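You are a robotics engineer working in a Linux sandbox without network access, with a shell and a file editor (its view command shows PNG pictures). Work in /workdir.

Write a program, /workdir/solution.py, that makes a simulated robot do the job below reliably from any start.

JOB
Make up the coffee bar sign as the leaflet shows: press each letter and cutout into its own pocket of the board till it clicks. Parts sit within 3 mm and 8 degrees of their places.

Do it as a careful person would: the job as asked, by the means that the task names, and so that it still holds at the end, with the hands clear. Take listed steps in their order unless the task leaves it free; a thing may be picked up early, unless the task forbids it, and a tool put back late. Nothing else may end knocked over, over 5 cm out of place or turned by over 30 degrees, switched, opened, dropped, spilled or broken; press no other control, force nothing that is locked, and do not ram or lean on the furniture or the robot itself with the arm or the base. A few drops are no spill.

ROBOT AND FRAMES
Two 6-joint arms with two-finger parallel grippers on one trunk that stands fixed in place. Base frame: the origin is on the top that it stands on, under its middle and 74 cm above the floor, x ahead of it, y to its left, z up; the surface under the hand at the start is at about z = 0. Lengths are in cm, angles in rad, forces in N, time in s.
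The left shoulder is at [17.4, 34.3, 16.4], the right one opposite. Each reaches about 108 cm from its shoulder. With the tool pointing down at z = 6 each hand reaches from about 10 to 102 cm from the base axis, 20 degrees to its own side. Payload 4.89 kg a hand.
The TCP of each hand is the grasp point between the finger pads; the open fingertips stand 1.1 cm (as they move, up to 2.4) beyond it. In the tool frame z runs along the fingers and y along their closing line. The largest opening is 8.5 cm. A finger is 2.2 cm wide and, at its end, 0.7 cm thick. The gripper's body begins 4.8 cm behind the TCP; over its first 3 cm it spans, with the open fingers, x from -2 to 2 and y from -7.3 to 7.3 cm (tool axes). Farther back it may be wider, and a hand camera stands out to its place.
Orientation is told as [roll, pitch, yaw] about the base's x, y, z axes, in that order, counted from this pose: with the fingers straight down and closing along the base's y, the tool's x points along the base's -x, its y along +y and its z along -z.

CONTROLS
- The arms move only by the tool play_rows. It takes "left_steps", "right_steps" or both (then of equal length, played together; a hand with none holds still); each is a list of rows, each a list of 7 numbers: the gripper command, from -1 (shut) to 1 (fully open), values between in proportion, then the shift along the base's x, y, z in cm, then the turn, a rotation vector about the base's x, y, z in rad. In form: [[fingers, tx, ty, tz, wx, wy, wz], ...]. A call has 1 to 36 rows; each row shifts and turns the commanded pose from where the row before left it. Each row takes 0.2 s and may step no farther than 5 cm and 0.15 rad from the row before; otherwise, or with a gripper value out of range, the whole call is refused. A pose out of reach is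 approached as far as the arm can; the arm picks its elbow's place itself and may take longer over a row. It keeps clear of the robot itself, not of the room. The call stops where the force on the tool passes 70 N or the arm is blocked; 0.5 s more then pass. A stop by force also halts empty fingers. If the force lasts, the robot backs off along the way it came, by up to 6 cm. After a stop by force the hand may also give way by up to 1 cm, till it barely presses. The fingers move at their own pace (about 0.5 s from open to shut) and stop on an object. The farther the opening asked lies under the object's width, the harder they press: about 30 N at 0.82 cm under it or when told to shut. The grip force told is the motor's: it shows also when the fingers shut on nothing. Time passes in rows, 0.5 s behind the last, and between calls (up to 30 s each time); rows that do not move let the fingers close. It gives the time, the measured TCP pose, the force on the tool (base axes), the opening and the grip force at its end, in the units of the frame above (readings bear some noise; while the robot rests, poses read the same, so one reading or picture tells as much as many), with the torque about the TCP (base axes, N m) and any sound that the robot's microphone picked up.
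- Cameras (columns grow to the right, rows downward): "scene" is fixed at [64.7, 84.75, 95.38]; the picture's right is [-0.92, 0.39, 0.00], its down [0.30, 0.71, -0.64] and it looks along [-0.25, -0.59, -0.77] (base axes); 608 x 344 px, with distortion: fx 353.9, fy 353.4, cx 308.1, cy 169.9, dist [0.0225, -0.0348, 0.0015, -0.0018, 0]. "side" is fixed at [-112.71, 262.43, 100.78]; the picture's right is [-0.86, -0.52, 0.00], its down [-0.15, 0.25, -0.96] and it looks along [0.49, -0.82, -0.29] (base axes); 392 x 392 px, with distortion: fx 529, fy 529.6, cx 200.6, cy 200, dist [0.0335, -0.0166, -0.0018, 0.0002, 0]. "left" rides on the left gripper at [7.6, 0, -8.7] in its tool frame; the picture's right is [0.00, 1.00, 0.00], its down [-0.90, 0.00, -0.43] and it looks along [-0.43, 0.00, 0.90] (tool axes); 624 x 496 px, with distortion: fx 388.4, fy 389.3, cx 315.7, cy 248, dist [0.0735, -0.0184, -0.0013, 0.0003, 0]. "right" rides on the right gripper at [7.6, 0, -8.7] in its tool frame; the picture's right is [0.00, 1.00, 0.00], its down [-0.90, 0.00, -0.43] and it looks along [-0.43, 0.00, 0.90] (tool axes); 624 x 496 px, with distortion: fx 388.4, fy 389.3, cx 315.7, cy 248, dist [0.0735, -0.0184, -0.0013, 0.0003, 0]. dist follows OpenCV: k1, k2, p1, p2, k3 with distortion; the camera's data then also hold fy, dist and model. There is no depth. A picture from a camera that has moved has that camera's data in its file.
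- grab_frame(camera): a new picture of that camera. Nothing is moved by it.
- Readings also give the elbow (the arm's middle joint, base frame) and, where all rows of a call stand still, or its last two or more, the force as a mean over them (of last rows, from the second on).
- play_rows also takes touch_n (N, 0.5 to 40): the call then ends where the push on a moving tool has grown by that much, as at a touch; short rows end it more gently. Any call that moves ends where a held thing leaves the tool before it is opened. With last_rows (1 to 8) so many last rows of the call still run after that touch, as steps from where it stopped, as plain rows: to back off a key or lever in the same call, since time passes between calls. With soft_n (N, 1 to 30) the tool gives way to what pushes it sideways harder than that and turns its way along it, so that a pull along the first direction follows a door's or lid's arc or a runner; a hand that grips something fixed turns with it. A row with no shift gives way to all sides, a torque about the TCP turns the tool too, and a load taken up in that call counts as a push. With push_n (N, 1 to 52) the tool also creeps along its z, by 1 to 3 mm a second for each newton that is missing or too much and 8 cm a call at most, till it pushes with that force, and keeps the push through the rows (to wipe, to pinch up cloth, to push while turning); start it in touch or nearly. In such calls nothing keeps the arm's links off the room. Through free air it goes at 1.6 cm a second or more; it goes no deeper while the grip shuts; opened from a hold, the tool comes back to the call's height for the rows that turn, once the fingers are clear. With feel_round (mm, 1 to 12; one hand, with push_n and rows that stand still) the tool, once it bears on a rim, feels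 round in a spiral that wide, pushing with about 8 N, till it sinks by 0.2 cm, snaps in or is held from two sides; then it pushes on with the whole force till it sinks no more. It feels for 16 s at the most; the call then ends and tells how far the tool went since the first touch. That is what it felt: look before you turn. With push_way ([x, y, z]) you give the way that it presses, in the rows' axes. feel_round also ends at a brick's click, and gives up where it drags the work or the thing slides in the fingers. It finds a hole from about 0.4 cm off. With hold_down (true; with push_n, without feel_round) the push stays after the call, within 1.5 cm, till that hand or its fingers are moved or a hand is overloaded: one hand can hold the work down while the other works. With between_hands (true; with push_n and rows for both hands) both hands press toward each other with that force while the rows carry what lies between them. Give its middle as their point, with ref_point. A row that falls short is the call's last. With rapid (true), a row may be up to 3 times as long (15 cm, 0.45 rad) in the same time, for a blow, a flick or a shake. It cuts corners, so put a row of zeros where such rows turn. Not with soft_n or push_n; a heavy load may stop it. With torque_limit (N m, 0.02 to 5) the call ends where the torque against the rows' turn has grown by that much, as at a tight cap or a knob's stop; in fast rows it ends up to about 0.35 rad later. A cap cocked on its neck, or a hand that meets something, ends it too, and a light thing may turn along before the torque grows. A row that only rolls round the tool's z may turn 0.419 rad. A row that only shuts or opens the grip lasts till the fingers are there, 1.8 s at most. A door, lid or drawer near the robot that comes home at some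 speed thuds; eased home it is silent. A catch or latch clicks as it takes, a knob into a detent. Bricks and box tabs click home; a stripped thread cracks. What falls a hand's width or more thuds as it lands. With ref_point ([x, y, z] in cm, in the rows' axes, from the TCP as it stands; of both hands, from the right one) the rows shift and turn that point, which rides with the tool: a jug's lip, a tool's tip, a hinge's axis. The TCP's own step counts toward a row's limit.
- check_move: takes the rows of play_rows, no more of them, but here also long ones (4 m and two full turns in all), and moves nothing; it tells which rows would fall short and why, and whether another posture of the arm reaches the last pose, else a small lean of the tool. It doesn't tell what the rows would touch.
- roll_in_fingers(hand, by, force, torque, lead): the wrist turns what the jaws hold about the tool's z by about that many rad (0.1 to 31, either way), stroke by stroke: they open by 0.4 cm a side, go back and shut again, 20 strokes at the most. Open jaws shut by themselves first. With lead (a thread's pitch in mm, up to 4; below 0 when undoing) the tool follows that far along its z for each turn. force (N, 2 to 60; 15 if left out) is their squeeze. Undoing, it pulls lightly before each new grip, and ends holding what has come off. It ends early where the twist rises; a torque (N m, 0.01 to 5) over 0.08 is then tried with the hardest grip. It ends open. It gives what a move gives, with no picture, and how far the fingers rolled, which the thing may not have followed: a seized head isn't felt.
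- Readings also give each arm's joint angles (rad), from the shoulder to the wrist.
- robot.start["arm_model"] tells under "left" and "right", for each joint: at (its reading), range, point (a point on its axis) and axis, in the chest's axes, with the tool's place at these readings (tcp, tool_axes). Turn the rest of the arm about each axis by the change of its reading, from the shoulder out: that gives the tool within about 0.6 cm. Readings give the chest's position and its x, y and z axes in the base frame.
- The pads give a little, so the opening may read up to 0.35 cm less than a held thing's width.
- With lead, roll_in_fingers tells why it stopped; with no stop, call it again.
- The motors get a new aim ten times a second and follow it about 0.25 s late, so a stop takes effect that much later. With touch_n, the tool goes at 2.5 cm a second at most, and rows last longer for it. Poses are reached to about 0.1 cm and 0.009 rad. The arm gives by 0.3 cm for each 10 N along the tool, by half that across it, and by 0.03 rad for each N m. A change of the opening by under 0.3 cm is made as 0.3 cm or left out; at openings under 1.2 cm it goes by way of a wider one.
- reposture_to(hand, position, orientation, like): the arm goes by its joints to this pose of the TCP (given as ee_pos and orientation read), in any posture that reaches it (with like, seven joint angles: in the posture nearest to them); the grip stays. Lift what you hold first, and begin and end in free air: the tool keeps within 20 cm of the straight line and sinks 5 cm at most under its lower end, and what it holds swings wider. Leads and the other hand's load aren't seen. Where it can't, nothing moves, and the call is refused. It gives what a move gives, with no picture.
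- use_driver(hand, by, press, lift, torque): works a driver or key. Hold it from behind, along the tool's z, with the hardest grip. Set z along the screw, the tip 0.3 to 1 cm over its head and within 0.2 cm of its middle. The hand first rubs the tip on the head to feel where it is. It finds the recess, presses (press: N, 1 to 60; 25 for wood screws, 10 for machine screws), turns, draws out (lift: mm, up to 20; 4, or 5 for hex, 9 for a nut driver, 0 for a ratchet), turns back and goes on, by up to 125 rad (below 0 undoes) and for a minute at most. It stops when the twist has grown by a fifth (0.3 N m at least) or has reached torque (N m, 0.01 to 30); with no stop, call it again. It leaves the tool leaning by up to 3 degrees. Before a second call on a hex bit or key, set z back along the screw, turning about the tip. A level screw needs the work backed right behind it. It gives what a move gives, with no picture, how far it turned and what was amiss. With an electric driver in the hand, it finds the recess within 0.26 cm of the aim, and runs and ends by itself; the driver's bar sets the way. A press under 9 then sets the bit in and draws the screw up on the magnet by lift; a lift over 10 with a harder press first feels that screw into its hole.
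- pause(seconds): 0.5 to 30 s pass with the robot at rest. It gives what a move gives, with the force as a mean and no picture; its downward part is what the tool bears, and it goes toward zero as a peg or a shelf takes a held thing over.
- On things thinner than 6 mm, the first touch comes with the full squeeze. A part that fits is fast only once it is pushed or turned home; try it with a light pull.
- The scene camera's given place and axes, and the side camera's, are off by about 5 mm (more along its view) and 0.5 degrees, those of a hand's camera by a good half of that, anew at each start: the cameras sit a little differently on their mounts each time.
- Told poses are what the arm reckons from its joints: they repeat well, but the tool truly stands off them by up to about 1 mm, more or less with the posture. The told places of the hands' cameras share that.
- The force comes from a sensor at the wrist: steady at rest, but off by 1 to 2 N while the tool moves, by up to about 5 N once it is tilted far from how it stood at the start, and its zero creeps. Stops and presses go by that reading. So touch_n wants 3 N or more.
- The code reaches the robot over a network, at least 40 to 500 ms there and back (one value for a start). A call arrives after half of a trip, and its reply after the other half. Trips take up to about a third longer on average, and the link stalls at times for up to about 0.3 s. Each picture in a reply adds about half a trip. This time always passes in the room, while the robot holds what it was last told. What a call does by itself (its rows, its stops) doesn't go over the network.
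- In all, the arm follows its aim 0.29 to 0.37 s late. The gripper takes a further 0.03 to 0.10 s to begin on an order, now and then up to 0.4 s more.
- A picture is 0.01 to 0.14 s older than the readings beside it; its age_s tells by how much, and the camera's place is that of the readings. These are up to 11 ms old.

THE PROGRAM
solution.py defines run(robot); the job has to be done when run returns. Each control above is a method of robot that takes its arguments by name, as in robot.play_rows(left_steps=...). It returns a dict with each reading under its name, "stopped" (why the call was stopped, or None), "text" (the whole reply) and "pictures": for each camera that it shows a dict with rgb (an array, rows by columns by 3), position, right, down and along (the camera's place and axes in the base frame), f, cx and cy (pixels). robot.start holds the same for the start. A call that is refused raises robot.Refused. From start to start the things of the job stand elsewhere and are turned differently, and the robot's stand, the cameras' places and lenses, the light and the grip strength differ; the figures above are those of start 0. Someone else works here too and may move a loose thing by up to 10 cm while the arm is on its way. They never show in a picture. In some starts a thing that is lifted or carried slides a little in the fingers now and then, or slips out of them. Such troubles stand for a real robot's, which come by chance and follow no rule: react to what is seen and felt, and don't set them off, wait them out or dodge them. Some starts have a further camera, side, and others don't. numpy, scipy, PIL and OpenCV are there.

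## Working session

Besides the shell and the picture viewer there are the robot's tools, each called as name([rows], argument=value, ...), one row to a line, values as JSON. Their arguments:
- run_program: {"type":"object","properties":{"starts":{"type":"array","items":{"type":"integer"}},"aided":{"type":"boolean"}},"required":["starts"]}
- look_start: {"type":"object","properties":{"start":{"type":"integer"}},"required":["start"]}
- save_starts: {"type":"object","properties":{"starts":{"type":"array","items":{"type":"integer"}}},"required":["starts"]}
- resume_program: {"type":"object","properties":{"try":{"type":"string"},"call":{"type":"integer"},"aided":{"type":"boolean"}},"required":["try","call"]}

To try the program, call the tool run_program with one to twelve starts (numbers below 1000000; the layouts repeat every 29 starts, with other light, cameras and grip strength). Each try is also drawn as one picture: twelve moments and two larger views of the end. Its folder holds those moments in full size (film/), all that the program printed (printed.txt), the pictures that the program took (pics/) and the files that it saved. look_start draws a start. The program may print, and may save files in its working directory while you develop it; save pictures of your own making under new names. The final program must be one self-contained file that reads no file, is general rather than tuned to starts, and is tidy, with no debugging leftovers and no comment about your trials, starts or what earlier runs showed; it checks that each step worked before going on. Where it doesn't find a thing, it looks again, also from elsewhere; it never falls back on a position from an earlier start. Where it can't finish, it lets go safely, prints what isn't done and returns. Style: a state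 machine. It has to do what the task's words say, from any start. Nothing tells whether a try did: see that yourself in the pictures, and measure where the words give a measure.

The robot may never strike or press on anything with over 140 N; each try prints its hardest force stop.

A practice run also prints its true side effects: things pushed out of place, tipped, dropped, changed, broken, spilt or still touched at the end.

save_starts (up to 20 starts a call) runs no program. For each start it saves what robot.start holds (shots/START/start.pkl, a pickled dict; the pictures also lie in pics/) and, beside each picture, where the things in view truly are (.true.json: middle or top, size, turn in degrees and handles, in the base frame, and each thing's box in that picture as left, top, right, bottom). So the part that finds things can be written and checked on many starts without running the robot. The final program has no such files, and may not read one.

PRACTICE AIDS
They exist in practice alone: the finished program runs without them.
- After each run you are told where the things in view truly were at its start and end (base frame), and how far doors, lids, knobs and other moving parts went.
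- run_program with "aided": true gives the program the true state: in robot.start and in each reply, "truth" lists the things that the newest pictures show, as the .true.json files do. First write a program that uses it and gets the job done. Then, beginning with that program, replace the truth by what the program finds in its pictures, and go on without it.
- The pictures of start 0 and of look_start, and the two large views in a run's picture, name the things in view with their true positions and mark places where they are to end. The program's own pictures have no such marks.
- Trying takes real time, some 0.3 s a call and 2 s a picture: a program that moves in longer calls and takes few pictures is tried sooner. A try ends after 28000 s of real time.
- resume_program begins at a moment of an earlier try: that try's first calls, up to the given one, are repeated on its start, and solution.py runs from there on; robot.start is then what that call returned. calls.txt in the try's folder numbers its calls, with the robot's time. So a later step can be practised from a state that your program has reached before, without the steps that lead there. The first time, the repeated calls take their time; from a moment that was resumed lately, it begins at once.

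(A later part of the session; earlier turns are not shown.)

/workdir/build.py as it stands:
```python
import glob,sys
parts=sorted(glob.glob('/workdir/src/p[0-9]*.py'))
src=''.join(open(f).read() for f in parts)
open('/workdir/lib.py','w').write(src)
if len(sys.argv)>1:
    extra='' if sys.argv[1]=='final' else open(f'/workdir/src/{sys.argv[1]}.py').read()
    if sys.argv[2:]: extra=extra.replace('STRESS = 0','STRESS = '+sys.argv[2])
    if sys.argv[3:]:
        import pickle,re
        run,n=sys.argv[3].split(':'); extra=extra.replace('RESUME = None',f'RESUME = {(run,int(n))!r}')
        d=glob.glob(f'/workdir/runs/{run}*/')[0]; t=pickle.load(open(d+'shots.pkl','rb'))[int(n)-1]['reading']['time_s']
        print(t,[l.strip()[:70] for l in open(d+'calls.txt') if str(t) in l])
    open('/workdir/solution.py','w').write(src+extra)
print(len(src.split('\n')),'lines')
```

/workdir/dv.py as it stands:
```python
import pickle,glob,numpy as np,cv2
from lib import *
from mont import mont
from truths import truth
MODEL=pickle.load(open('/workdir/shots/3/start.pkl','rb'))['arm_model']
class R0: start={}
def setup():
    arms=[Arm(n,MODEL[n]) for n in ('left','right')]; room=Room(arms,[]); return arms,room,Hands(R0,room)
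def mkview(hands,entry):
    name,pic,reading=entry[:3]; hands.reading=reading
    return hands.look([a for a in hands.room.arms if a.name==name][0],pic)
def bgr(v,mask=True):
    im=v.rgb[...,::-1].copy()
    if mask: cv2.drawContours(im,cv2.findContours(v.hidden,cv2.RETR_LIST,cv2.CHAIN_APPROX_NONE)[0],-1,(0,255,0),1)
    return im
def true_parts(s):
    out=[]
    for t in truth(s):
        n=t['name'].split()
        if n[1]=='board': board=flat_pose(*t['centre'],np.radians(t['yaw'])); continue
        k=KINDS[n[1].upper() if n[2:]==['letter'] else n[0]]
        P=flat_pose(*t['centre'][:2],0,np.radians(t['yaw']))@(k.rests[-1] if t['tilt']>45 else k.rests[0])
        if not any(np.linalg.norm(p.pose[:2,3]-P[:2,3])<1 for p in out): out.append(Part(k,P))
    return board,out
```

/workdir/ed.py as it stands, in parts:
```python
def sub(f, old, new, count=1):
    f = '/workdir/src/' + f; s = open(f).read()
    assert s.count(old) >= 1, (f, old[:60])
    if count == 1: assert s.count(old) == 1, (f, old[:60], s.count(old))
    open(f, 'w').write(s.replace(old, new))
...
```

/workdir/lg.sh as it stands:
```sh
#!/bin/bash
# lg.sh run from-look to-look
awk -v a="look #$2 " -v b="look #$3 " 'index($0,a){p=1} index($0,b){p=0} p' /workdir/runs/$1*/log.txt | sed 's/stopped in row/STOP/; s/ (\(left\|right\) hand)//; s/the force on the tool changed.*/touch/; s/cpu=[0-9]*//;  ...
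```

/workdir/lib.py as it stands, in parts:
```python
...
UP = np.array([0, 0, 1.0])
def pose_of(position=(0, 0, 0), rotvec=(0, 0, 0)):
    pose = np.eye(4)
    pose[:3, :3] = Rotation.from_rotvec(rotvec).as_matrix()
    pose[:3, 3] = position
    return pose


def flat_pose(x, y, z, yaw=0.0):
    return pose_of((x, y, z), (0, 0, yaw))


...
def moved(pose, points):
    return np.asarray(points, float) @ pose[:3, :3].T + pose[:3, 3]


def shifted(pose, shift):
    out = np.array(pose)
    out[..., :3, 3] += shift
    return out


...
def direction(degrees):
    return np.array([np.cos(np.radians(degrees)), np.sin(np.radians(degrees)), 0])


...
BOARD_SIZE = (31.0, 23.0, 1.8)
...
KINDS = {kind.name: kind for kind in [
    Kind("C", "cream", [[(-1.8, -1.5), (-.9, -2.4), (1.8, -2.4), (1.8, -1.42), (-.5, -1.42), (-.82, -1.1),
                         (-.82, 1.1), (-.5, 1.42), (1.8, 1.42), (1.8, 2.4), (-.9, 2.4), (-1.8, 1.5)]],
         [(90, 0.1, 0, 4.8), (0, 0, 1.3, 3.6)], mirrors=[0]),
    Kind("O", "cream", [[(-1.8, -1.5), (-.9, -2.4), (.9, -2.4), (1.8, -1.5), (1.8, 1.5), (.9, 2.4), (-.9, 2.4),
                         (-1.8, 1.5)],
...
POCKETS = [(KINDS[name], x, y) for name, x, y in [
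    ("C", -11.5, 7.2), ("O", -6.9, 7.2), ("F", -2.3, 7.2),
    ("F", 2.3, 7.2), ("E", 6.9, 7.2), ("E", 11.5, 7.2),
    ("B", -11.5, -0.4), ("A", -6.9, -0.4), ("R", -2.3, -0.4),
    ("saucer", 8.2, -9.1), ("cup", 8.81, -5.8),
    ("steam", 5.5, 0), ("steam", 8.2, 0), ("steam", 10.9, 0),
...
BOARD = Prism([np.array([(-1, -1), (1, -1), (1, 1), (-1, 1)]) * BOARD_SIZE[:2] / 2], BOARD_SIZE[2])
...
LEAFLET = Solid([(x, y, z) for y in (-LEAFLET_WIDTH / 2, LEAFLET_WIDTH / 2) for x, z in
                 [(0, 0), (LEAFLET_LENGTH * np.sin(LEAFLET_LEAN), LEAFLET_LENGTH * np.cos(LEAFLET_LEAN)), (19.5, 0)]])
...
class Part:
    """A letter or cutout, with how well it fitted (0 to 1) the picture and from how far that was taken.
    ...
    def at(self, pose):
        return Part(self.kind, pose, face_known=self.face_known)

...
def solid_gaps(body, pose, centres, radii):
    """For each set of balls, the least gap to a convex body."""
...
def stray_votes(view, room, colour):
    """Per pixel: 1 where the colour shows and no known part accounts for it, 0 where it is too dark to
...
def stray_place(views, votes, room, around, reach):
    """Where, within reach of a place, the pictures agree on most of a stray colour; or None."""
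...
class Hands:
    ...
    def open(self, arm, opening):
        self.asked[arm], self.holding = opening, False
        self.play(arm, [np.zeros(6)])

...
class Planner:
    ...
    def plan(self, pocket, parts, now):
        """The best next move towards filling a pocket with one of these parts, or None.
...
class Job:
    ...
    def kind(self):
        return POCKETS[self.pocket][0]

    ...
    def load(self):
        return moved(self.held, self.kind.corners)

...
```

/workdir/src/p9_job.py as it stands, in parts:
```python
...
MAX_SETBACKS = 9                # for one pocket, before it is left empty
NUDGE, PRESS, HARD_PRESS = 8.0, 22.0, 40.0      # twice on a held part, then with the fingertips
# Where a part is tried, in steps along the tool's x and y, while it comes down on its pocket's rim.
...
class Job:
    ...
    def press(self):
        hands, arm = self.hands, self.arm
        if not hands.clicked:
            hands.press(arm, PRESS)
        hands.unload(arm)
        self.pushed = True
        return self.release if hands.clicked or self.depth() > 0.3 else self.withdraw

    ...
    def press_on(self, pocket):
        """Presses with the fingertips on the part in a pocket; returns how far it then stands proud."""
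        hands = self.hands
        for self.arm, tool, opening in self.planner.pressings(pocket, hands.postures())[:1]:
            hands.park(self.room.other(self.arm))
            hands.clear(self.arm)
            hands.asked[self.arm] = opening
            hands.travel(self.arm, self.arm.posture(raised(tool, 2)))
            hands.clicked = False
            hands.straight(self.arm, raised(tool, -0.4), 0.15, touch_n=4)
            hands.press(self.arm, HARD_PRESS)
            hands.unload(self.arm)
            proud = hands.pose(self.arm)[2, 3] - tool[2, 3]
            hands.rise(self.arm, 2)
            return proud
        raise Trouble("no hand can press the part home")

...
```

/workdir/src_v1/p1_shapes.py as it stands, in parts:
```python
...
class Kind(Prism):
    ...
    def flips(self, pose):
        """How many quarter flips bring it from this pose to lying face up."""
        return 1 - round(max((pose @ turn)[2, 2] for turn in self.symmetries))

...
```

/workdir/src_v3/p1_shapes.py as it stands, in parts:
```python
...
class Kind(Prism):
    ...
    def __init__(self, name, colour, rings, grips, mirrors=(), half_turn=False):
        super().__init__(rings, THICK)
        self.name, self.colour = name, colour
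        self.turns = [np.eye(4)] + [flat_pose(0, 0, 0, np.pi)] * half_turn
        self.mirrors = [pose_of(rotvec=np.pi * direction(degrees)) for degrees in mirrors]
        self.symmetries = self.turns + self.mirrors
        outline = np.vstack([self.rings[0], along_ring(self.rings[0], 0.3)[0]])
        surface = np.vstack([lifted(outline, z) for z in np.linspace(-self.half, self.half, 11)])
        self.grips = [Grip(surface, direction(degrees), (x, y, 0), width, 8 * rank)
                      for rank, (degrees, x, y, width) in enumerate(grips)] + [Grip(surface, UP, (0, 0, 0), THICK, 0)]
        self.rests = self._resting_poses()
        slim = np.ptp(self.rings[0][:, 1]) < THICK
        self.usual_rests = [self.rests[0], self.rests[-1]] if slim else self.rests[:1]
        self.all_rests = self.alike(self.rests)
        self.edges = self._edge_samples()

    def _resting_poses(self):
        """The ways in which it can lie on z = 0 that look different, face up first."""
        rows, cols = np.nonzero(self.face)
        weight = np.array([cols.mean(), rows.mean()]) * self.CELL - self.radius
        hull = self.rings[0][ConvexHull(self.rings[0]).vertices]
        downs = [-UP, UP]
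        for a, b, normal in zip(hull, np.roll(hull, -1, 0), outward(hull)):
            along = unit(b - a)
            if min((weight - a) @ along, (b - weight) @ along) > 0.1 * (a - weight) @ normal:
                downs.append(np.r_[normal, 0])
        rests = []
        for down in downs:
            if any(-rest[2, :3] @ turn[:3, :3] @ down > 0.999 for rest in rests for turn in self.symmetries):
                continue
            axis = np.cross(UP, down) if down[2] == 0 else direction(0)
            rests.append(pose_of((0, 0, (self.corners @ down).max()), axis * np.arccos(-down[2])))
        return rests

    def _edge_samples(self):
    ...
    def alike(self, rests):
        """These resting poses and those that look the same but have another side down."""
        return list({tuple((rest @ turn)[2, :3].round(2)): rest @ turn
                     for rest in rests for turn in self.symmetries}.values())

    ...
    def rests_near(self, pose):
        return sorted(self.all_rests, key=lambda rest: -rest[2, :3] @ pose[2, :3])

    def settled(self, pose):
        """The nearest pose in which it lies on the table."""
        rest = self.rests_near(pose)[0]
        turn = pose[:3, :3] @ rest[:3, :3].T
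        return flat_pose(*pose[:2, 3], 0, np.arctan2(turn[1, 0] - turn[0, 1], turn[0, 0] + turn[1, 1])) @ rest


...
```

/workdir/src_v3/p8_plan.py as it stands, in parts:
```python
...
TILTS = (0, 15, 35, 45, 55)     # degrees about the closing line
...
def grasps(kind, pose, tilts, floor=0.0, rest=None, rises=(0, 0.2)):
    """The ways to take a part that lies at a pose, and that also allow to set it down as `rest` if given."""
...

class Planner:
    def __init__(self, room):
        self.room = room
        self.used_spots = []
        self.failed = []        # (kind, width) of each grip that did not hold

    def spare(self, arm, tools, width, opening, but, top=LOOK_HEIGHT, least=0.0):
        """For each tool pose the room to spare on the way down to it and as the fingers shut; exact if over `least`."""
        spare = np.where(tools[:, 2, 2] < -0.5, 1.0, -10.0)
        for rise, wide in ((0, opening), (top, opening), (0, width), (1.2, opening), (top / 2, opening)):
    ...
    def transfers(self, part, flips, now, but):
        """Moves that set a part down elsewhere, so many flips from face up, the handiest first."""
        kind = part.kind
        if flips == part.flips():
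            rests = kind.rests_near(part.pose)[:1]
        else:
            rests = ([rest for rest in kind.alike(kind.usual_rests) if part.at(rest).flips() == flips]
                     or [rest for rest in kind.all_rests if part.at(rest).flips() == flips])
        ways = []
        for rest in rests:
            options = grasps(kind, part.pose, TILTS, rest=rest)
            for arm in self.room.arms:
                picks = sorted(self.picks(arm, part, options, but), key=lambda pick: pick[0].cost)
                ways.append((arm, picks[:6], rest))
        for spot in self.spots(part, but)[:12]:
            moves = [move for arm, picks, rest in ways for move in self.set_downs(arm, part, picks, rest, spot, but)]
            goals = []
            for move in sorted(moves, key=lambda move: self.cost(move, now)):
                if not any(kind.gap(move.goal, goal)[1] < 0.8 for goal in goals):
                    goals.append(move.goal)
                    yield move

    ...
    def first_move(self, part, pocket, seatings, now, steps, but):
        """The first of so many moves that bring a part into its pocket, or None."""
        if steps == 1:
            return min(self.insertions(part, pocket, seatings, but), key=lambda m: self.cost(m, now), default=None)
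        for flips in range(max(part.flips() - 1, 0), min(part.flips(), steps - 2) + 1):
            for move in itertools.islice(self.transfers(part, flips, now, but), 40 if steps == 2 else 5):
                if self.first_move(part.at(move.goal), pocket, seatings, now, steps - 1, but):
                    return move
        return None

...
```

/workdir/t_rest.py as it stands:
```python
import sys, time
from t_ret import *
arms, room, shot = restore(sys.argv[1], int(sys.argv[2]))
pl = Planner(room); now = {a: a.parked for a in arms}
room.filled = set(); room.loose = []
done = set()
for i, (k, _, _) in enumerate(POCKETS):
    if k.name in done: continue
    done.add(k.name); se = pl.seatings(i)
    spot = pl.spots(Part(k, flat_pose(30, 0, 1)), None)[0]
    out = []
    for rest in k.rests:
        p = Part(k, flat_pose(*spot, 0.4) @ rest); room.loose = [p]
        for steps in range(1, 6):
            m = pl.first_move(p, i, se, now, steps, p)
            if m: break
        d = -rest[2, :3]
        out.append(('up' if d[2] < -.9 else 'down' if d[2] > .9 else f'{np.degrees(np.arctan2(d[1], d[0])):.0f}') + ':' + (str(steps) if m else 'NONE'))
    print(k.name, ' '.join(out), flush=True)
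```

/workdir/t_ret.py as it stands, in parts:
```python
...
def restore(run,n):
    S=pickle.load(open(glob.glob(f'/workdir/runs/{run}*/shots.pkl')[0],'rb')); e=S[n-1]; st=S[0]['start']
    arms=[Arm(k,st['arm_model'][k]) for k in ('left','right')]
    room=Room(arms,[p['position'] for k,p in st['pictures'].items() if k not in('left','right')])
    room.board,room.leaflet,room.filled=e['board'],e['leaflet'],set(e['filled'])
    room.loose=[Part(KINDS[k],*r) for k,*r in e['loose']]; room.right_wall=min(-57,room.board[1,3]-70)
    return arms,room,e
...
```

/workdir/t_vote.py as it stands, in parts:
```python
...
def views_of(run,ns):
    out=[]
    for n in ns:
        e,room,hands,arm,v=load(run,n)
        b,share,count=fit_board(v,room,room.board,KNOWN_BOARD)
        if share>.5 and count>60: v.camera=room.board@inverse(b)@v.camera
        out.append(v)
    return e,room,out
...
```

```bash
cd /workdir && cat t_vote.py; cat t_stray.py | head -50; cat mk_cases.py
```

```text
from sv import *
def views_of(run,ns):
    out=[]
    for n in ns:
        e,room,hands,arm,v=load(run,n)
        b,share,count=fit_board(v,room,room.board,KNOWN_BOARD)
        if share>.5 and count>60: v.camera=room.board@inverse(b)@v.camera
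        out.append(v)
    return e,room,out
if __name__=='__main__':
    run=sys.argv[1]; e,room,views=views_of(run,map(int,sys.argv[2].split(','))); kind=KINDS[e['kind']]
    votes=[stray_votes(v,room,kind.colour) for v in views]
    place=stray_place(views,votes,room,np.array([*map(float,sys.argv[3].split(',')),0]),8); print(place)
    part=find_stray(views,votes,kind,place); print(part.quality,part.pose.round(2))
    top=[];bot=[]
    for v,vo in zip(views,votes):
        u,w=np.int32(v.project(place)); r=int(v.scale(place)*6); im=bgr(v,False); draw(im,v,kind,part.pose)
        cut=lambda I:cv2.resize(cv2.getRectSubPix(I,(2*r,2*r),(float(u),float(w))),(300,300))
        top.append(cut(im)); bot.append(cut(cv2.cvtColor(np.uint8(127+127*vo),cv2.COLOR_GRAY2BGR)))
        m=np.zeros_like(v.hidden); cv2.circle(m,(u,w),int(r/4),1,-1); print(np.percentile(v.tones[m>0][:,:2],[10,50,90],axis=0).round(2).T.tolist())
    cv2.imwrite('v/see.png',np.vstack([np.hstack(top),np.hstack(bot)]))
from sv import *
import sv,time
from multiprocessing import Pool
CASES=pickle.load(open('cases.pkl','rb'))
def get(i):
    c=CASES[i]; sv._c['x']=c['shots']; views=[]
    for n in range(len(c['shots'])):
        e,room,hands,arm,v=load('x',n+1)
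        b,share,count=fit_board(v,room,room.board,KNOWN_BOARD)
        if share>.5 and count>60: v.camera=room.board@inverse(b)@v.camera
        views.append(v)
    return c,room,views
def one(i):
    c,room,views=get(i); k=KINDS[c['kind']]; T=np.array(c['true']['centre']); rng=np.random.default_rng(i); t0=time.time()
    lost=T+np.r_[rng.normal(size=2)*2,0]
    first=stray_place(views[:1],[stray_votes(views[0],room,k.colour)],room,lost,14)
    e1=np.inf if first is None else np.linalg.norm((first-T)[:2])
    views=views[-4:]; votes=[stray_votes(v,room,k.colour) for v in views]
    place=stray_place(views,votes,room,lost if e1>5 else first,8)
    if place is None: return i,e1,np.inf,0,np.inf,np.inf,None,0
    p=find_stray(views,votes,k,place)
    tilt=np.degrees(np.arccos(abs(p.pose[2,2]).clip(0,1))); tt=c['true']['tilt']; tt=min(tt,180-tt)
    return i,e1,np.linalg.norm((place-T)[:2]),p.quality,np.linalg.norm(p.pose[:3,3]-T),abs(tilt-tt),p.pose,time.time()-t0
def show(ids,poses=None):
    rows=[]
    for i in ids:
        c,room,views=get(i); k=KINDS[c['kind']]; place=np.array(c['true']['centre']); row=[];row2=[]
        for v in views[-4:]:
            vo=stray_votes(v,room,k.colour); u,w=np.int32(v.project(place)); r=int(v.scale(place)*5); im=bgr(v,False)
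            if poses and poses.get(i) is not None: draw(im,v,k,poses[i])
            cut=lambda I:cv2.resize(cv2.getRectSubPix(I,(2*r,2*r),(float(u),float(w))),(180,180))
            row.append(cut(im)); row2.append(cut(cv2.cvtColor(np.uint8(127+127*vo*(v.hidden==0)),cv2.COLOR_GRAY2BGR)))
        label(row[0],str(i)); rows.append(np.hstack(row+row2))
    cv2.imwrite('v/see.png',np.vstack(rows))
if __name__=='__main__':
    cv2.setNumThreads(1)
    ids=list(map(int,sys.argv[1:])) or range(len(CASES))
    with Pool(2) as P: R=P.map(one,ids,1)
    bad=[]
    for i,e1,e2,q,d,a,pose,t in R:
        ok=q>.3 and d<.3 and a<7
        if not ok or e1>3 or sys.argv[1:]: print(i,CASES[i]['run'][-3:],CASES[i]['ns'][0],CASES[i]['kind'],f"z={CASES[i]['true']['centre'][2]} tilt={CASES[i]['true']['tilt']} e1={e1:.1f} e2={e2:.1f} q={q:.2f} d={d:.2f} a={a:.0f}",'' if ok else 'BAD')
        if not ok: bad.append(i)
    print('bad',len(bad),'of',len(R),'q',np.percentile([r[3] for r in R if r[0] not in bad] or [0],[0,10,50]).round(2),'t',np.mean([r[-1] for r in R]).round(1))
    if bad or sys.argv[1:]: show((list(ids) if sys.argv[1:] else bad)[:8],{r[0]:r[6] for r in R})
import re,glob,pickle,sys,numpy as np
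from lib import *
cases=[]
for d in sorted(glob.glob('runs/0[2-9]*_start*')):
    try: L=open(d+'/log.txt').read(); 
    except: continue
    if 'find_stray' not in L: continue
    S=pickle.load(open(d+'/shots.pkl','rb'))
    if not S or not S[0].get('truth') or 'loose' not in S[0] or 'kind' not in S[0]: continue
    last=None
    for blk in re.split(r'\n(?=\S)',L):
        if not blk.startswith('locate'): continue
        ns=list(map(int,re.findall(r'look #(\d+)',blk)))
        if len(ns)<5: continue
        e=S[ns[-1]-1]; k=KINDS[e['kind']]
        ts={tuple(t['centre']):t for n in ns for t in S[n-1]['truth'] if k.name.lower() in t['name'].lower().split()[:2]}.values()
        seats=[seat_pose(e['board'],i)[:3,3] for i in e['filled']]+[p[1][:3,3] for p in e['loose']]
        ts=[t for t in ts if all(np.linalg.norm(s-t['centre'])>0.8 for s in seats)]
        if not ts: continue
        t=min(ts,key=lambda t:np.linalg.norm(np.array(t['centre'])-e['board'][:3,3]))
        if last is not None and np.allclose(last,t['centre'],atol=.1): continue
        last=t['centre']
        cases.append(dict(run=d[5:],ns=ns,kind=k.name,true=t,shots=[S[n-1] for n in ns],q=re.findall(r'q=(\S+)',blk)))
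print(len(cases),{r:sum(c['run']==r for c in cases) for r in sorted({c['run'] for c in cases})}); print(cases[0]['true'])
pickle.dump(cases,open('cases.pkl','wb'))
```

```bash
cd /workdir && export OMP_NUM_THREADS=1 OPENBLAS_NUM_THREADS=1; for a in "033_start214 120,121,122,123 24.6,17.2" "032_start207 50,51,52,53 34.7,13.4"; do python t_vote.py $a | head -5 | cut -c1-100; done; python - <<'EOF'
import pickle
C=pickle.load(open('cases.pkl','rb'))
from collections import Counter
print(Counter(c['run'] for c in C))
EOF
./lg.sh 032_start208 114 134 150 | grep "stray\|SETB"
```

```text
[24.7 17.1  2.6]
0.5799330630228757 [[-1.000e+00  1.000e-02 -0.000e+00  2.436e+01]
 [-1.000e-02 -1.000e+00 -1.000e-02  1.720e+01]
 [-0.000e+00 -1.000e-02  1.000e+00  2.410e+00]
 [ 0.000e+00  0.000e+00  0.000e+00  1.000e+00]]
[34.6 12.3  2.6]
0.6263868633628881 [[ 0.05  0.99 -0.12 34.69]
 [-0.99  0.07  0.1  11.81]
 [ 0.11  0.11  0.99  2.68]
 [ 0.    0.    0.    1.  ]]
Counter({'033_start214': 17, '033_start212': 15, '033_start213': 13, '033_start215': 13, '033_start211': 12})
!!! SETBACK steam the part slipped from the fingers
      stray_place [38.94,-9.62,2.6]
      stray_place [39.64,-9.12,2.6]
      find_stray q=0.31 [39.0,-8.91,3.33] tilt 65 yaw 49 table=False seat=False true []
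!!! SETBACK steam the part slipped from the fingers
      stray_place [47.69,-12.27,2.6]
      stray_place [39.79,-8.57,2.6]
      find_stray q=0.69 [39.22,-8.82,2.75] tilt 0 yaw 87 table=False seat=False true []
lift_stray [13 steam] 
!!! SETBACK steam the part slipped from the fingers
      stray_place [48.96,-12.22,2.6]
      stray_place None
```

```bash
cd /workdir && export OMP_NUM_THREADS=1 OPENBLAS_NUM_THREADS=1; python t_vote.py 032_start208 116,117,118,119 39.6,-9.1 | head -5 | cut -c1-100; ./lg.sh 032_start208 120 160 150 | grep -v "   play\|fit_board\|near fit\|^approach\|^choose" | head -70
```

```text
[39.5 -9.2  2.6]
0.5357444270855541 [[ 3.800e-01 -9.200e-01 -1.000e-02  3.906e+01]
 [ 9.200e-01  3.800e-01 -0.000e+00 -9.240e+00]
 [ 1.000e-02 -1.000e-02  1.000e+00  2.740e+00]
 [ 0.000e+00  0.000e+00  0.000e+00  1.000e+00]]
   look #120 left
      note_parts 
      stray_place [47.69,-12.27,2.6]
   look #121 left
   look #122 left
   look #123 left
   look #124 left
      stray_place [39.79,-8.57,2.6]
      find_stray q=0.69 [39.22,-8.82,2.75] tilt 0 yaw 87 table=False seat=False true []
take [13 steam]  w=3.62 op=5.0 pocket=None tilt=0
lift_stray [13 steam] 
carry [13 steam] 
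set_down [13 steam] 
look_below [13 steam] 
   look #125 left
      note_parts steam:0.81@[45.0,-25.4]
take [13 steam]  w=3.62 op=5.4 pocket=13 tilt=0
   look #126 left
   look #127 left
carry [13 steam] 
STRESS drop [-3.59,4.35,0.0] [2.08,-0.82]
lost_hold [13 steam] 
!!! SETBACK steam the part slipped from the fingers
locate [13 steam] 
   look #128 left
      note_parts 
      stray_place [48.96,-12.22,2.6]
   look #129 left
   look #130 left
   look #131 left
   look #132 left
      stray_place None
search [13 steam] 
   look #133 left
      note_parts bean:0.72@[14.4,-29.0]
   look #134 left
      note_parts bean:0.87@[24.1,39.2]
   look #135 right
      note_parts bean:0.81@[14.2,-29.1]
   look #136 right
      note_parts 
   look #137 left
      note_parts bean:0.93@[24.2,39.3]
   look #138 left
      note_parts 
   look #139 right
      note_parts 
   look #140 left
      note_parts 
   look #141 left
      note_parts 
   look #142 left
      note_parts 
   look #143 right
      note_parts 
   look #144 right
      note_parts bean:0.80@[14.0,-29.1]
   look #145 right
      note_parts 
   look #146 left
      note_parts bean:0.82@[24.2,39.2]
   look #147 left
   look #148 left
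   look #149 left
      stray_place [36.17,-3.68,2.6]
!!! SETBACK steam the part was not found
locate [13 steam] 
   look #150 left
      note_parts 
      stray_place [50.07,-7.58,2.6]
```

View /workdir/v/see.png

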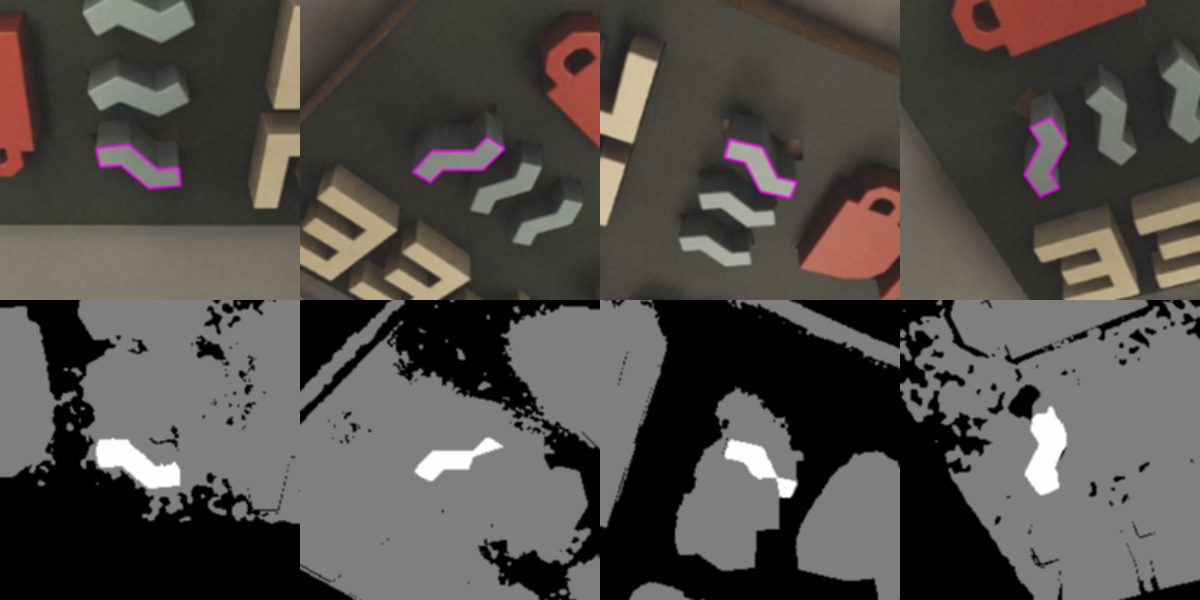

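```bash
cd /workdir && export OMP_NUM_THREADS=1 OPENBLAS_NUM_THREADS=1; cat > t_v2.py <<'EOF'
from t_vote import *
run=sys.argv[1]; e,room,views=views_of(run,map(int,sys.argv[2].split(','))); kind=KINDS[e['kind']]
rows=[]
for v in views:
    vo=stray_votes(v,room,kind.colour); print(stray_place([v],[vo],room,np.array([*map(float,sys.argv[3].split(',')),0]),14))
    rows.append(cv2.resize(np.hstack([bgr(v,False),cv2.cvtColor(np.uint8(127+127*vo*(v.hidden==0)),cv2.COLOR_GRAY2BGR)]),None,fx=.6,fy=.6,interpolation=cv2.INTER_AREA))
cv2.imwrite('v/see.png',np.vstack(rows))
EOF
python t_v2.py 032_start208 120,128 39,-7
```

```text
[40.1 -7.9  2.6]
[35.3 -2.1  2.6]
```

View /workdir/v/see.png

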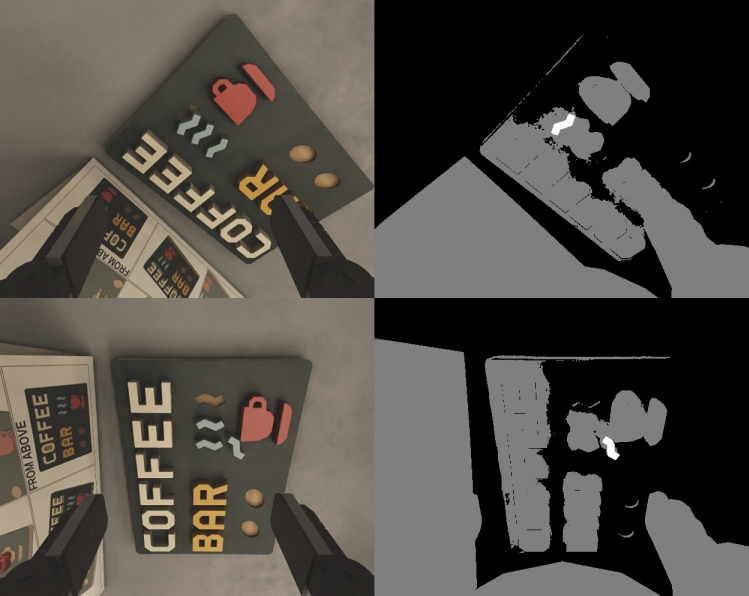

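```bash
cd /workdir && rm -rf src_v4 && cp -r src src_v4 && python - <<'EOF'
from ed import *
sub('p1_shapes.py','''        self.all_rests = self.alike(self.rests)
''','''        self.all_rests = self.alike(self.rests)
        # stood on end like this, a slim part tips over on to its base
        self.tipping = self.alike([self._standing(direction(-10))]) if slim else []
''')
sub('p1_shapes.py','''            if any(-rest[2, :3] @ turn[:3, :3] @ down > 0.999 for rest in rests for turn in self.symmetries):
                continue
            axis = np.cross(UP, down) if down[2] == 0 else direction(0)
            rests.append(pose_of((0, 0, (self.corners @ down).max()), axis * np.arccos(-down[2])))
        return rests
''','''            if all(-rest[2, :3] @ turn[:3, :3] @ down < 0.999 for rest in rests for turn in self.symmetries):
                rests.append(self._standing(down))
        return rests

    def _standing(self, down):
        """Its pose on z = 0 with one of its own directions pointing down."""
        axis = np.cross(UP, down) if down[2] == 0 else direction(0)
        return pose_of((0, 0, (self.corners @ down).max()), axis * np.arccos(-down[2]))
''')
sub('p8_plan.py','''        kind = part.kind
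        if flips == part.flips():
            rests = kind.rests_near(part.pose)[:1]
        else:
            rests = ([rest for rest in kind.alike(kind.usual_rests) if part.at(rest).flips() == flips]
                     or [rest for rest in kind.all_rests if part.at(rest).flips() == flips])
        ways = []
        for rest in rests:
''','''        kind, ways = part.kind, []
        for rest in next_rests(part, flips):
''')
sub('p8_plan.py','''class Planner:
''','''def next_rests(part, flips):
    """The ways in which a part may be set down so that it is so many flips from face up."""
    def can_lay_flat(pose):
        return grasps(kind, kind.settled(pose), TILTS, rest=kind.rests[0])

    def among(rests):
        return [rest for rest in rests if part.at(rest).flips() == flips]

    kind = part.kind
    if flips != part.flips():
        return among(kind.alike(kind.usual_rests)) or among(kind.all_rests)
    if flips == 1 and not can_lay_flat(part.pose):
        return list(filter(can_lay_flat, among(kind.all_rests + kind.tipping)))
    return kind.rests_near(part.pose)[:1]


class Planner:
    """Finds the moves that bring a part from where it lies into its pocket."""

''')
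sub('p8_plan.py','''self.first_move(part.at(move.goal), pocket''','''self.first_move(part.at(part.kind.settled(move.goal)), pocket''')
sub('p9_job.py','''            hands.press(self.arm, HARD_PRESS)
''','''            for force in (PRESS, HARD_PRESS):
                if not hands.clicked:
                    hands.press(self.arm, force)
''')
sub('p9_job.py','''NUDGE, PRESS, HARD_PRESS = 8.0, 22.0, 40.0      # twice on a held part, then with the fingertips''','''NUDGE, PRESS, HARD_PRESS = 8.0, 22.0, 40.0      # the hardest only with the fingertips''')
EOF
python build.py && time python t_rest.py 033_start214 199
```

```text
2230 lines
C up:1 -0:2 90:2 -180:2
O up:1 -180:2 -90:2
F up:1 down:3 90:2 -180:2 -46:3 -18:2
E up:1 -90:2 -0:2 -180:2
B up:1 down:3 -180:2 -90:2 -45:3 3:2 90:2
A up:1 -90:2 -0:2 45:3 90:2
R up:1 down:3 -180:2 -90:2 45:3 90:2
saucer up:1 90:3 -90:2
cup up:1 down:3 90:2 -176:3 -153:3 -90:2 -59:2
steam up:1 down:3 -6:2
bean up:1 112:2
real	0m9.710s
user	0m9.741s
sys	0m0.164s
```

```bash
cd /workdir && python build.py dev_log 0 033_start214:199; head -3 runs/033_start214/calls.txt | cut -c1-150
```

```text
1495.4 ['713 1495.4 s play_rows']
2230 lines
1 2.6 s play_rows
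2 5.0 s play_rows
3 9.7 s play_rows
```

resume_program(try="033_start214", call=713, aided=true)

```text
start 214: the program ran to its end; ended at 1956 s after 243 calls; force stops 0; side effects: none; picture: runs/034_start214/film.png
truly, at the start (base frame, cm): sign board middle [22.0, 16.8, 0.9], turned 180.0 degrees; cream c letter middle [35.4, 61.3, 1.0], turned -28.0 degrees; cream o letter middle [41.2, -0.8, 1.0], turned 48.0 degrees; cream f letter middle [48.6, -12.2, 1.0], turned 135.0 degrees; cream f letter middle [12.7, 56.2, 1.0], turned -12.0 degrees; cream e letter middle [30.6, 52.5, 1.0], turned -101.0 degrees; cream e letter middle [21.5, 38.1, 1.0], turned -154.0 degrees; yellow b letter middle [34.4, -11.6, 1.0], turned -93.0 degrees; yellow a letter middle [28.9, -25.7, 1.0], turned 66.0 degrees; yellow r letter middle [17.4, -1.1, 1.0], turned -160.0 degrees; cup cutout middle [42.9, 43.3, 1.0], turned -91.0 degrees; saucer cutout middle [39.8, 34.2, 0.6], turned -124.0 degrees; steam cutout middle [8.8, -6.2, 1.0], turned -84.0 degrees; steam cutout middle [26.1, 0.7, 1.0], turned -61.0 degrees; steam cutout middle [21.6, 71.2, 1.0], turned -30.0 degrees; bean cutout middle [47.3, 68.4, 1.0], turned -72.0 degrees
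truly, at the end (base frame, cm): sign board middle [22.1, 16.7, 0.9], turned 180.0 degrees; cream c letter middle [33.6, 9.4, 2.3], turned -180.0 degrees; cream o letter middle [29.0, 9.5, 2.3], turned 0.0 degrees; cream f letter middle [24.4, 9.5, 2.3], turned 180.0 degrees; cream f letter middle [19.8, 9.5, 2.3], turned 180.0 degrees; cream e letter middle [15.2, 9.5, 2.3], turned -179.0 degrees; cream e letter middle [10.6, 9.5, 2.3], turned 180.0 degrees; yellow b letter middle [33.6, 17.0, 2.3], turned 180.0 degrees; yellow a letter middle [29.0, 17.1, 2.3], turned 179.0 degrees; yellow r letter middle [24.4, 17.1, 2.3], turned -179.0 degrees; cup cutout middle [13.3, 22.5, 2.3], turned 180.0 degrees; saucer cutout middle [13.9, 25.8, 2.3], turned 180.0 degrees; steam cutout middle [11.2, 16.7, 2.3], turned 0.0 degrees; steam cutout middle [16.6, 16.7, 2.3], turned -180.0 degrees; steam cutout middle [13.9, 16.7, 2.3], turned 180.0 degrees; bean cutout middle [32.1, 23.9, 2.3], turned -178.0 degrees
t=1579 #17 R: the part was not found
16 of 16 parts are seated.
robot time 1955.3 pictures 62 cpu 28
```

```bash
cd /workdir && ./lg.sh 034_start214 1 45 160 | grep -v "fit_board\|near fit\|^approach\|^choose\|   look\|   play.*op=8.5\|note_parts $" | sed 's/ F=\[[^]]*\]//' | tail -n +14 | head -80
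```

```text
   play l n=11  t=1544.8 at [26.01,64.35,36.04] op=8.48  
      note_parts steam:0.74@[21.7,71.1]
   play l n=22  t=1551.1 at [-5.19,11.13,36.03] op=8.48  
      note_parts steam:0.88@[26.4,0.8]
   play l n=20  t=1557.0 at [53.63,13.24,36.0] op=8.48  
   play l n=10  t=1560.8 at [44.01,28.6,51.96] op=8.48  
      note_parts steam:0.93@[9.0,-6.3] bean:0.77@[12.4,-11.0]
      note_parts steam:0.91@[8.8,-6.2] steam:0.94@[26.1,0.6] bean:0.93@[12.2,-10.8] saucer:0.86@[24.0,-16.3]z[-0.0,-1.0,-0.0,0.6]
      stray_place [24.56,17.08,2.6]
!!! SETBACK R the part was not found
locate [8 R] 
      stray_place [24.26,17.58,2.6]
      stray_place [24.56,17.08,2.6]
      find_stray q=0.55 [24.34,17.2,2.4] tilt 0 yaw -179 table=False seat=True true [([24.4,17.1,2.4],-179.0,0)]
press_home [8 R] 
   play r n=10  t=1613.7 at [25.08,17.19,7.53] op=2.96  
   play r n=16 {'touch_n': 4} t=1617.4 at [25.08,17.22,5.72] op=2.96 STOP 15: touch
   play r n=6 {'push_n': 22.0,'push_way': [0,0,-1]} t=1619.5 at [25.09,17.24,5.57] op=3.13  snap
   play r n=1  t=1620.7 at [25.07,17.22,5.59] op=3.0  
   play r n=1  t=1621.9 at [25.08,17.24,5.6] op=2.96  
   play r n=2  t=1623.3 at [25.04,17.17,7.39] op=2.96  
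   play r n=1  t=1625.1 at [25.04,17.16,7.36] op=3.67  
   play r n=10  t=1628.8 at [25.53,-17.2,9.6] op=3.67  
look_below [9 saucer] 
      note_parts steam:0.81@[8.9,-6.1] bean:0.68@[12.2,-10.8] saucer:0.88@[24.0,-16.2]z[-0.0,-1.0,-0.0,0.6]
take [9 saucer]  w=1.9 op=3.7 pocket=None tilt=45
   play r n=16 {'touch_n': 6} t=1634.4 at [25.55,-17.09,2.6] op=3.67  
   play r n=1  t=1636.2 at [25.55,-17.09,2.61] op=1.91  
carry [9 saucer] 
   play r n=3  t=1638.4 at [25.56,-17.02,7.14] op=1.91  
   play r n=20  t=1643.5 at [23.26,-14.1,8.49] op=1.91  
set_down [9 saucer] 
   play r n=23 {'touch_n': 4} t=1648.9 at [23.24,-14.13,4.02] op=1.91 STOP 23: touch
   play r n=1  t=1650.2 at [23.24,-14.12,4.02] op=2.75  
   play r n=2  t=1651.6 at [23.22,-14.16,7.99] op=2.75  
   play r n=1  t=1653.5 at [23.23,-14.16,7.97] op=7.39  
   play r n=19  t=1659.0 at [25.38,-15.81,9.25] op=7.39  
look_below [9 saucer] 
      note_parts steam:0.78@[9.0,-6.2] bean:0.68@[12.4,-10.8] saucer:0.93@[23.6,-14.8]z[0.0,1.0,-0.0,0.6]
   play r n=1  t=1661.2 at [25.34,-15.79,9.27] op=7.39  
   play r n=2  t=1663.2 at [24.88,-14.37,9.27] op=7.39  
look_below [9 saucer] 
      note_parts steam:0.79@[9.0,-6.2] bean:0.67@[12.3,-10.8] saucer:0.93@[23.5,-14.8]z[0.0,1.0,-0.0,0.6]
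take [9 saucer]  w=5.6 op=7.4 pocket=None tilt=45
   play r n=14 {'touch_n': 6} t=1667.8 at [24.85,-14.27,2.22] op=7.39  
   play r n=1  t=1670.0 at [24.85,-14.27,2.24] op=5.61  
carry [9 saucer] 
   play r n=3  t=1672.0 at [24.83,-14.29,6.79] op=5.61  
   play r n=18  t=1676.7 at [28.49,-9.4,6.92] op=5.61  
set_down [9 saucer] 
   play r n=22 {'touch_n': 4} t=1681.8 at [28.59,-9.35,2.51] op=5.61 STOP 21: touch
   play r n=1  t=1683.1 at [28.59,-9.36,2.51] op=6.55  
   play r n=2  t=1684.5 at [28.58,-9.38,6.28] op=6.55  
   play r n=13  t=1688.0 at [43.98,-28.63,52.08] op=6.55  
   play l n=1  t=1689.4 at [44.03,28.58,51.95] op=7.39  
   play l n=15  t=1694.1 at [29.4,-9.77,10.02] op=7.39  
look_below [9 saucer] 
      note_parts saucer:0.80@[30.0,-10.2]
take [9 saucer]  w=5.6 op=7.4 pocket=9 tilt=15
   play l n=16 {'touch_n': 6} t=1699.1 at [29.34,-9.77,3.09] op=7.39  
   play l n=1  t=1701.0 at [29.34,-9.77,3.1] op=5.61  
carry [9 saucer] 
   play l n=3  t=1703.0 at [29.33,-9.77,7.65] op=5.61  
   play l n=17  t=1707.4 at [13.93,25.12,7.6] op=5.61  
align [9 saucer] 
      fit_held [-0.051,-0.002,-0.002,0.0,0.001,-0.001]
insert [9 saucer] 
   play l n=5 {'touch_n': 6} t=1710.1 at [13.86,24.99,5.94] op=5.61 off [-0.072,0.027,1.469,-0.002,-0.005,0.005]  
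   play l n=14 {'touch_n': 4} t=1713.1 at [13.93,24.98,4.88] op=5.61 off [-0.002,0.017,0.409,-0.002,-0.005,0.003] STOP 11: touch
   play l n=3  t=1714.7 at [13.89,25.11,5.6] op=5.61 off [-0.042,0.147,1.129,0.002,0.002,-0.005]  
   play l n=12 {'touch_n': 4} t=1717.6 at [13.92,25.09,4.56] op=5.61 off [-0.012,0.127,0.089,0.002,0.002,-0.007] STOP 10: touch
press [9 saucer] 
   play l n=6 {'push_n': 22.0,'push_way': [0,0,-1]} t=1719.7 at [13.92,25.06,4.37] op=5.61 off [-0.012,0.097,-0.101,0.007,0.002,-0.005]  snap
   play l n=1  t=1720.9 at [13.92,25.06,4.37] op=5.61 off [-0.012,0.097,-0.101,0.005,0.002,-0.005]  
   play l n=1  t=1722.1 at [13.92,25.06,4.38] op=5.61 off [-0.012,0.097,-0.091,0.003,-0.0,-0.005]  
release [9 saucer] 
   play l n=1  t=1723.2 at [13.92,25.06,4.37] op=6.45  
   play l n=2  t=1724.6 at [13.89,25.07,6.35] op=6.45  
   play l n=1  t=1726.0 at [13.89,25.07,6.35] op=7.56  
   play l n=13  t=1730.3 at [43.64,43.13,10.0] op=7.56  
```

```bash
cd /workdir && cat > t_edge.py <<'EOF'
import sys, time
from t_ret import *
from collections import Counter
arms, room, shot = restore(sys.argv[1], int(sys.argv[2]))
pl = Planner(room); now = {a: a.parked for a in arms}; rng = np.random.default_rng(0)
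room.filled = set(); N = Counter(); B = Counter()
for trial in range(int(sys.argv[3])):
    i = rng.integers(16); k = POCKETS[i][0]
    rest = k.rests[0] if rng.random() < 0.6 else k.rests[rng.integers(len(k.rests))]
    side = rng.integers(4); n = direction(90 * side); t = np.cross(UP, n); half = np.abs(n) @ BOARD_SIZE / 2; along = np.abs(t) @ BOARD_SIZE / 2
    pose = flat_pose(0, 0, 0, rng.uniform(0, 6.3)) @ rest; g = rng.uniform(0, 1.5)
    pose = shifted(pose, n * (half + g - (moved(pose, k.corners) @ n).min()) + t * rng.uniform(-along, along))
    pose = shifted(room.board, -BOARD.half * UP) @ pose
    p = Part(k, pose); room.loose = [p]
    if min(np.linalg.norm(pose[:3, 3] - a.base) for a in arms) < 20 or pose[0, 3] < 9 or solid_gaps(LEAFLET, room.leaflet, pose[None, None, :3, 3], np.array([0.0]))[0] < 6: continue
    t0 = time.time(); m = pl.plan(i, [p], now); N[k.name] += 1
    if m is None: B[k.name] += 1; print(k.name, rest[2].round(2), 'gap', round(g, 1), 'at', pose[:2, 3].round(), f't={time.time()-t0:.0f}', flush=True)
print(N, B)
EOF
export OMP_NUM_THREADS=1 OPENBLAS_NUM_THREADS=1; time timeout 550 python t_edge.py 032_start208 30 200
```

```text
Counter({'E': 24, 'steam': 23, 'F': 19, 'B': 16, 'bean': 13, 'R': 11, 'cup': 10, 'C': 8, 'A': 8, 'O': 8, 'saucer': 7}) Counter()
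real	0m29.203s
user	0m28.909s
sys	0m0.168s
```

```bash
cd /workdir && export OMP_NUM_THREADS=1 OPENBLAS_NUM_THREADS=1; sed 's/i = rng.integers(16);/i = 9;/; s/rng.random() < 0.6/rng.random() < 0.2/' t_edge.py > t_edge2.py; time timeout 500 python t_edge2.py 032_start208 30 60; timeout 200 python t_edge.py 033_start214 30 200
```

```text
saucer [-0.  -1.   0.   0.6] gap 0.8 at [29. 19.] t=0
Counter({'saucer': 37}) Counter({'saucer': 1})
Counter({'E': 19, 'steam': 18, 'F': 18, 'B': 10, 'R': 9, 'O': 8, 'saucer': 8, 'bean': 8, 'C': 7, 'cup': 7, 'A': 4}) Counter()
real	0m9.277s
user	0m9.157s
sys	0m0.103s
```

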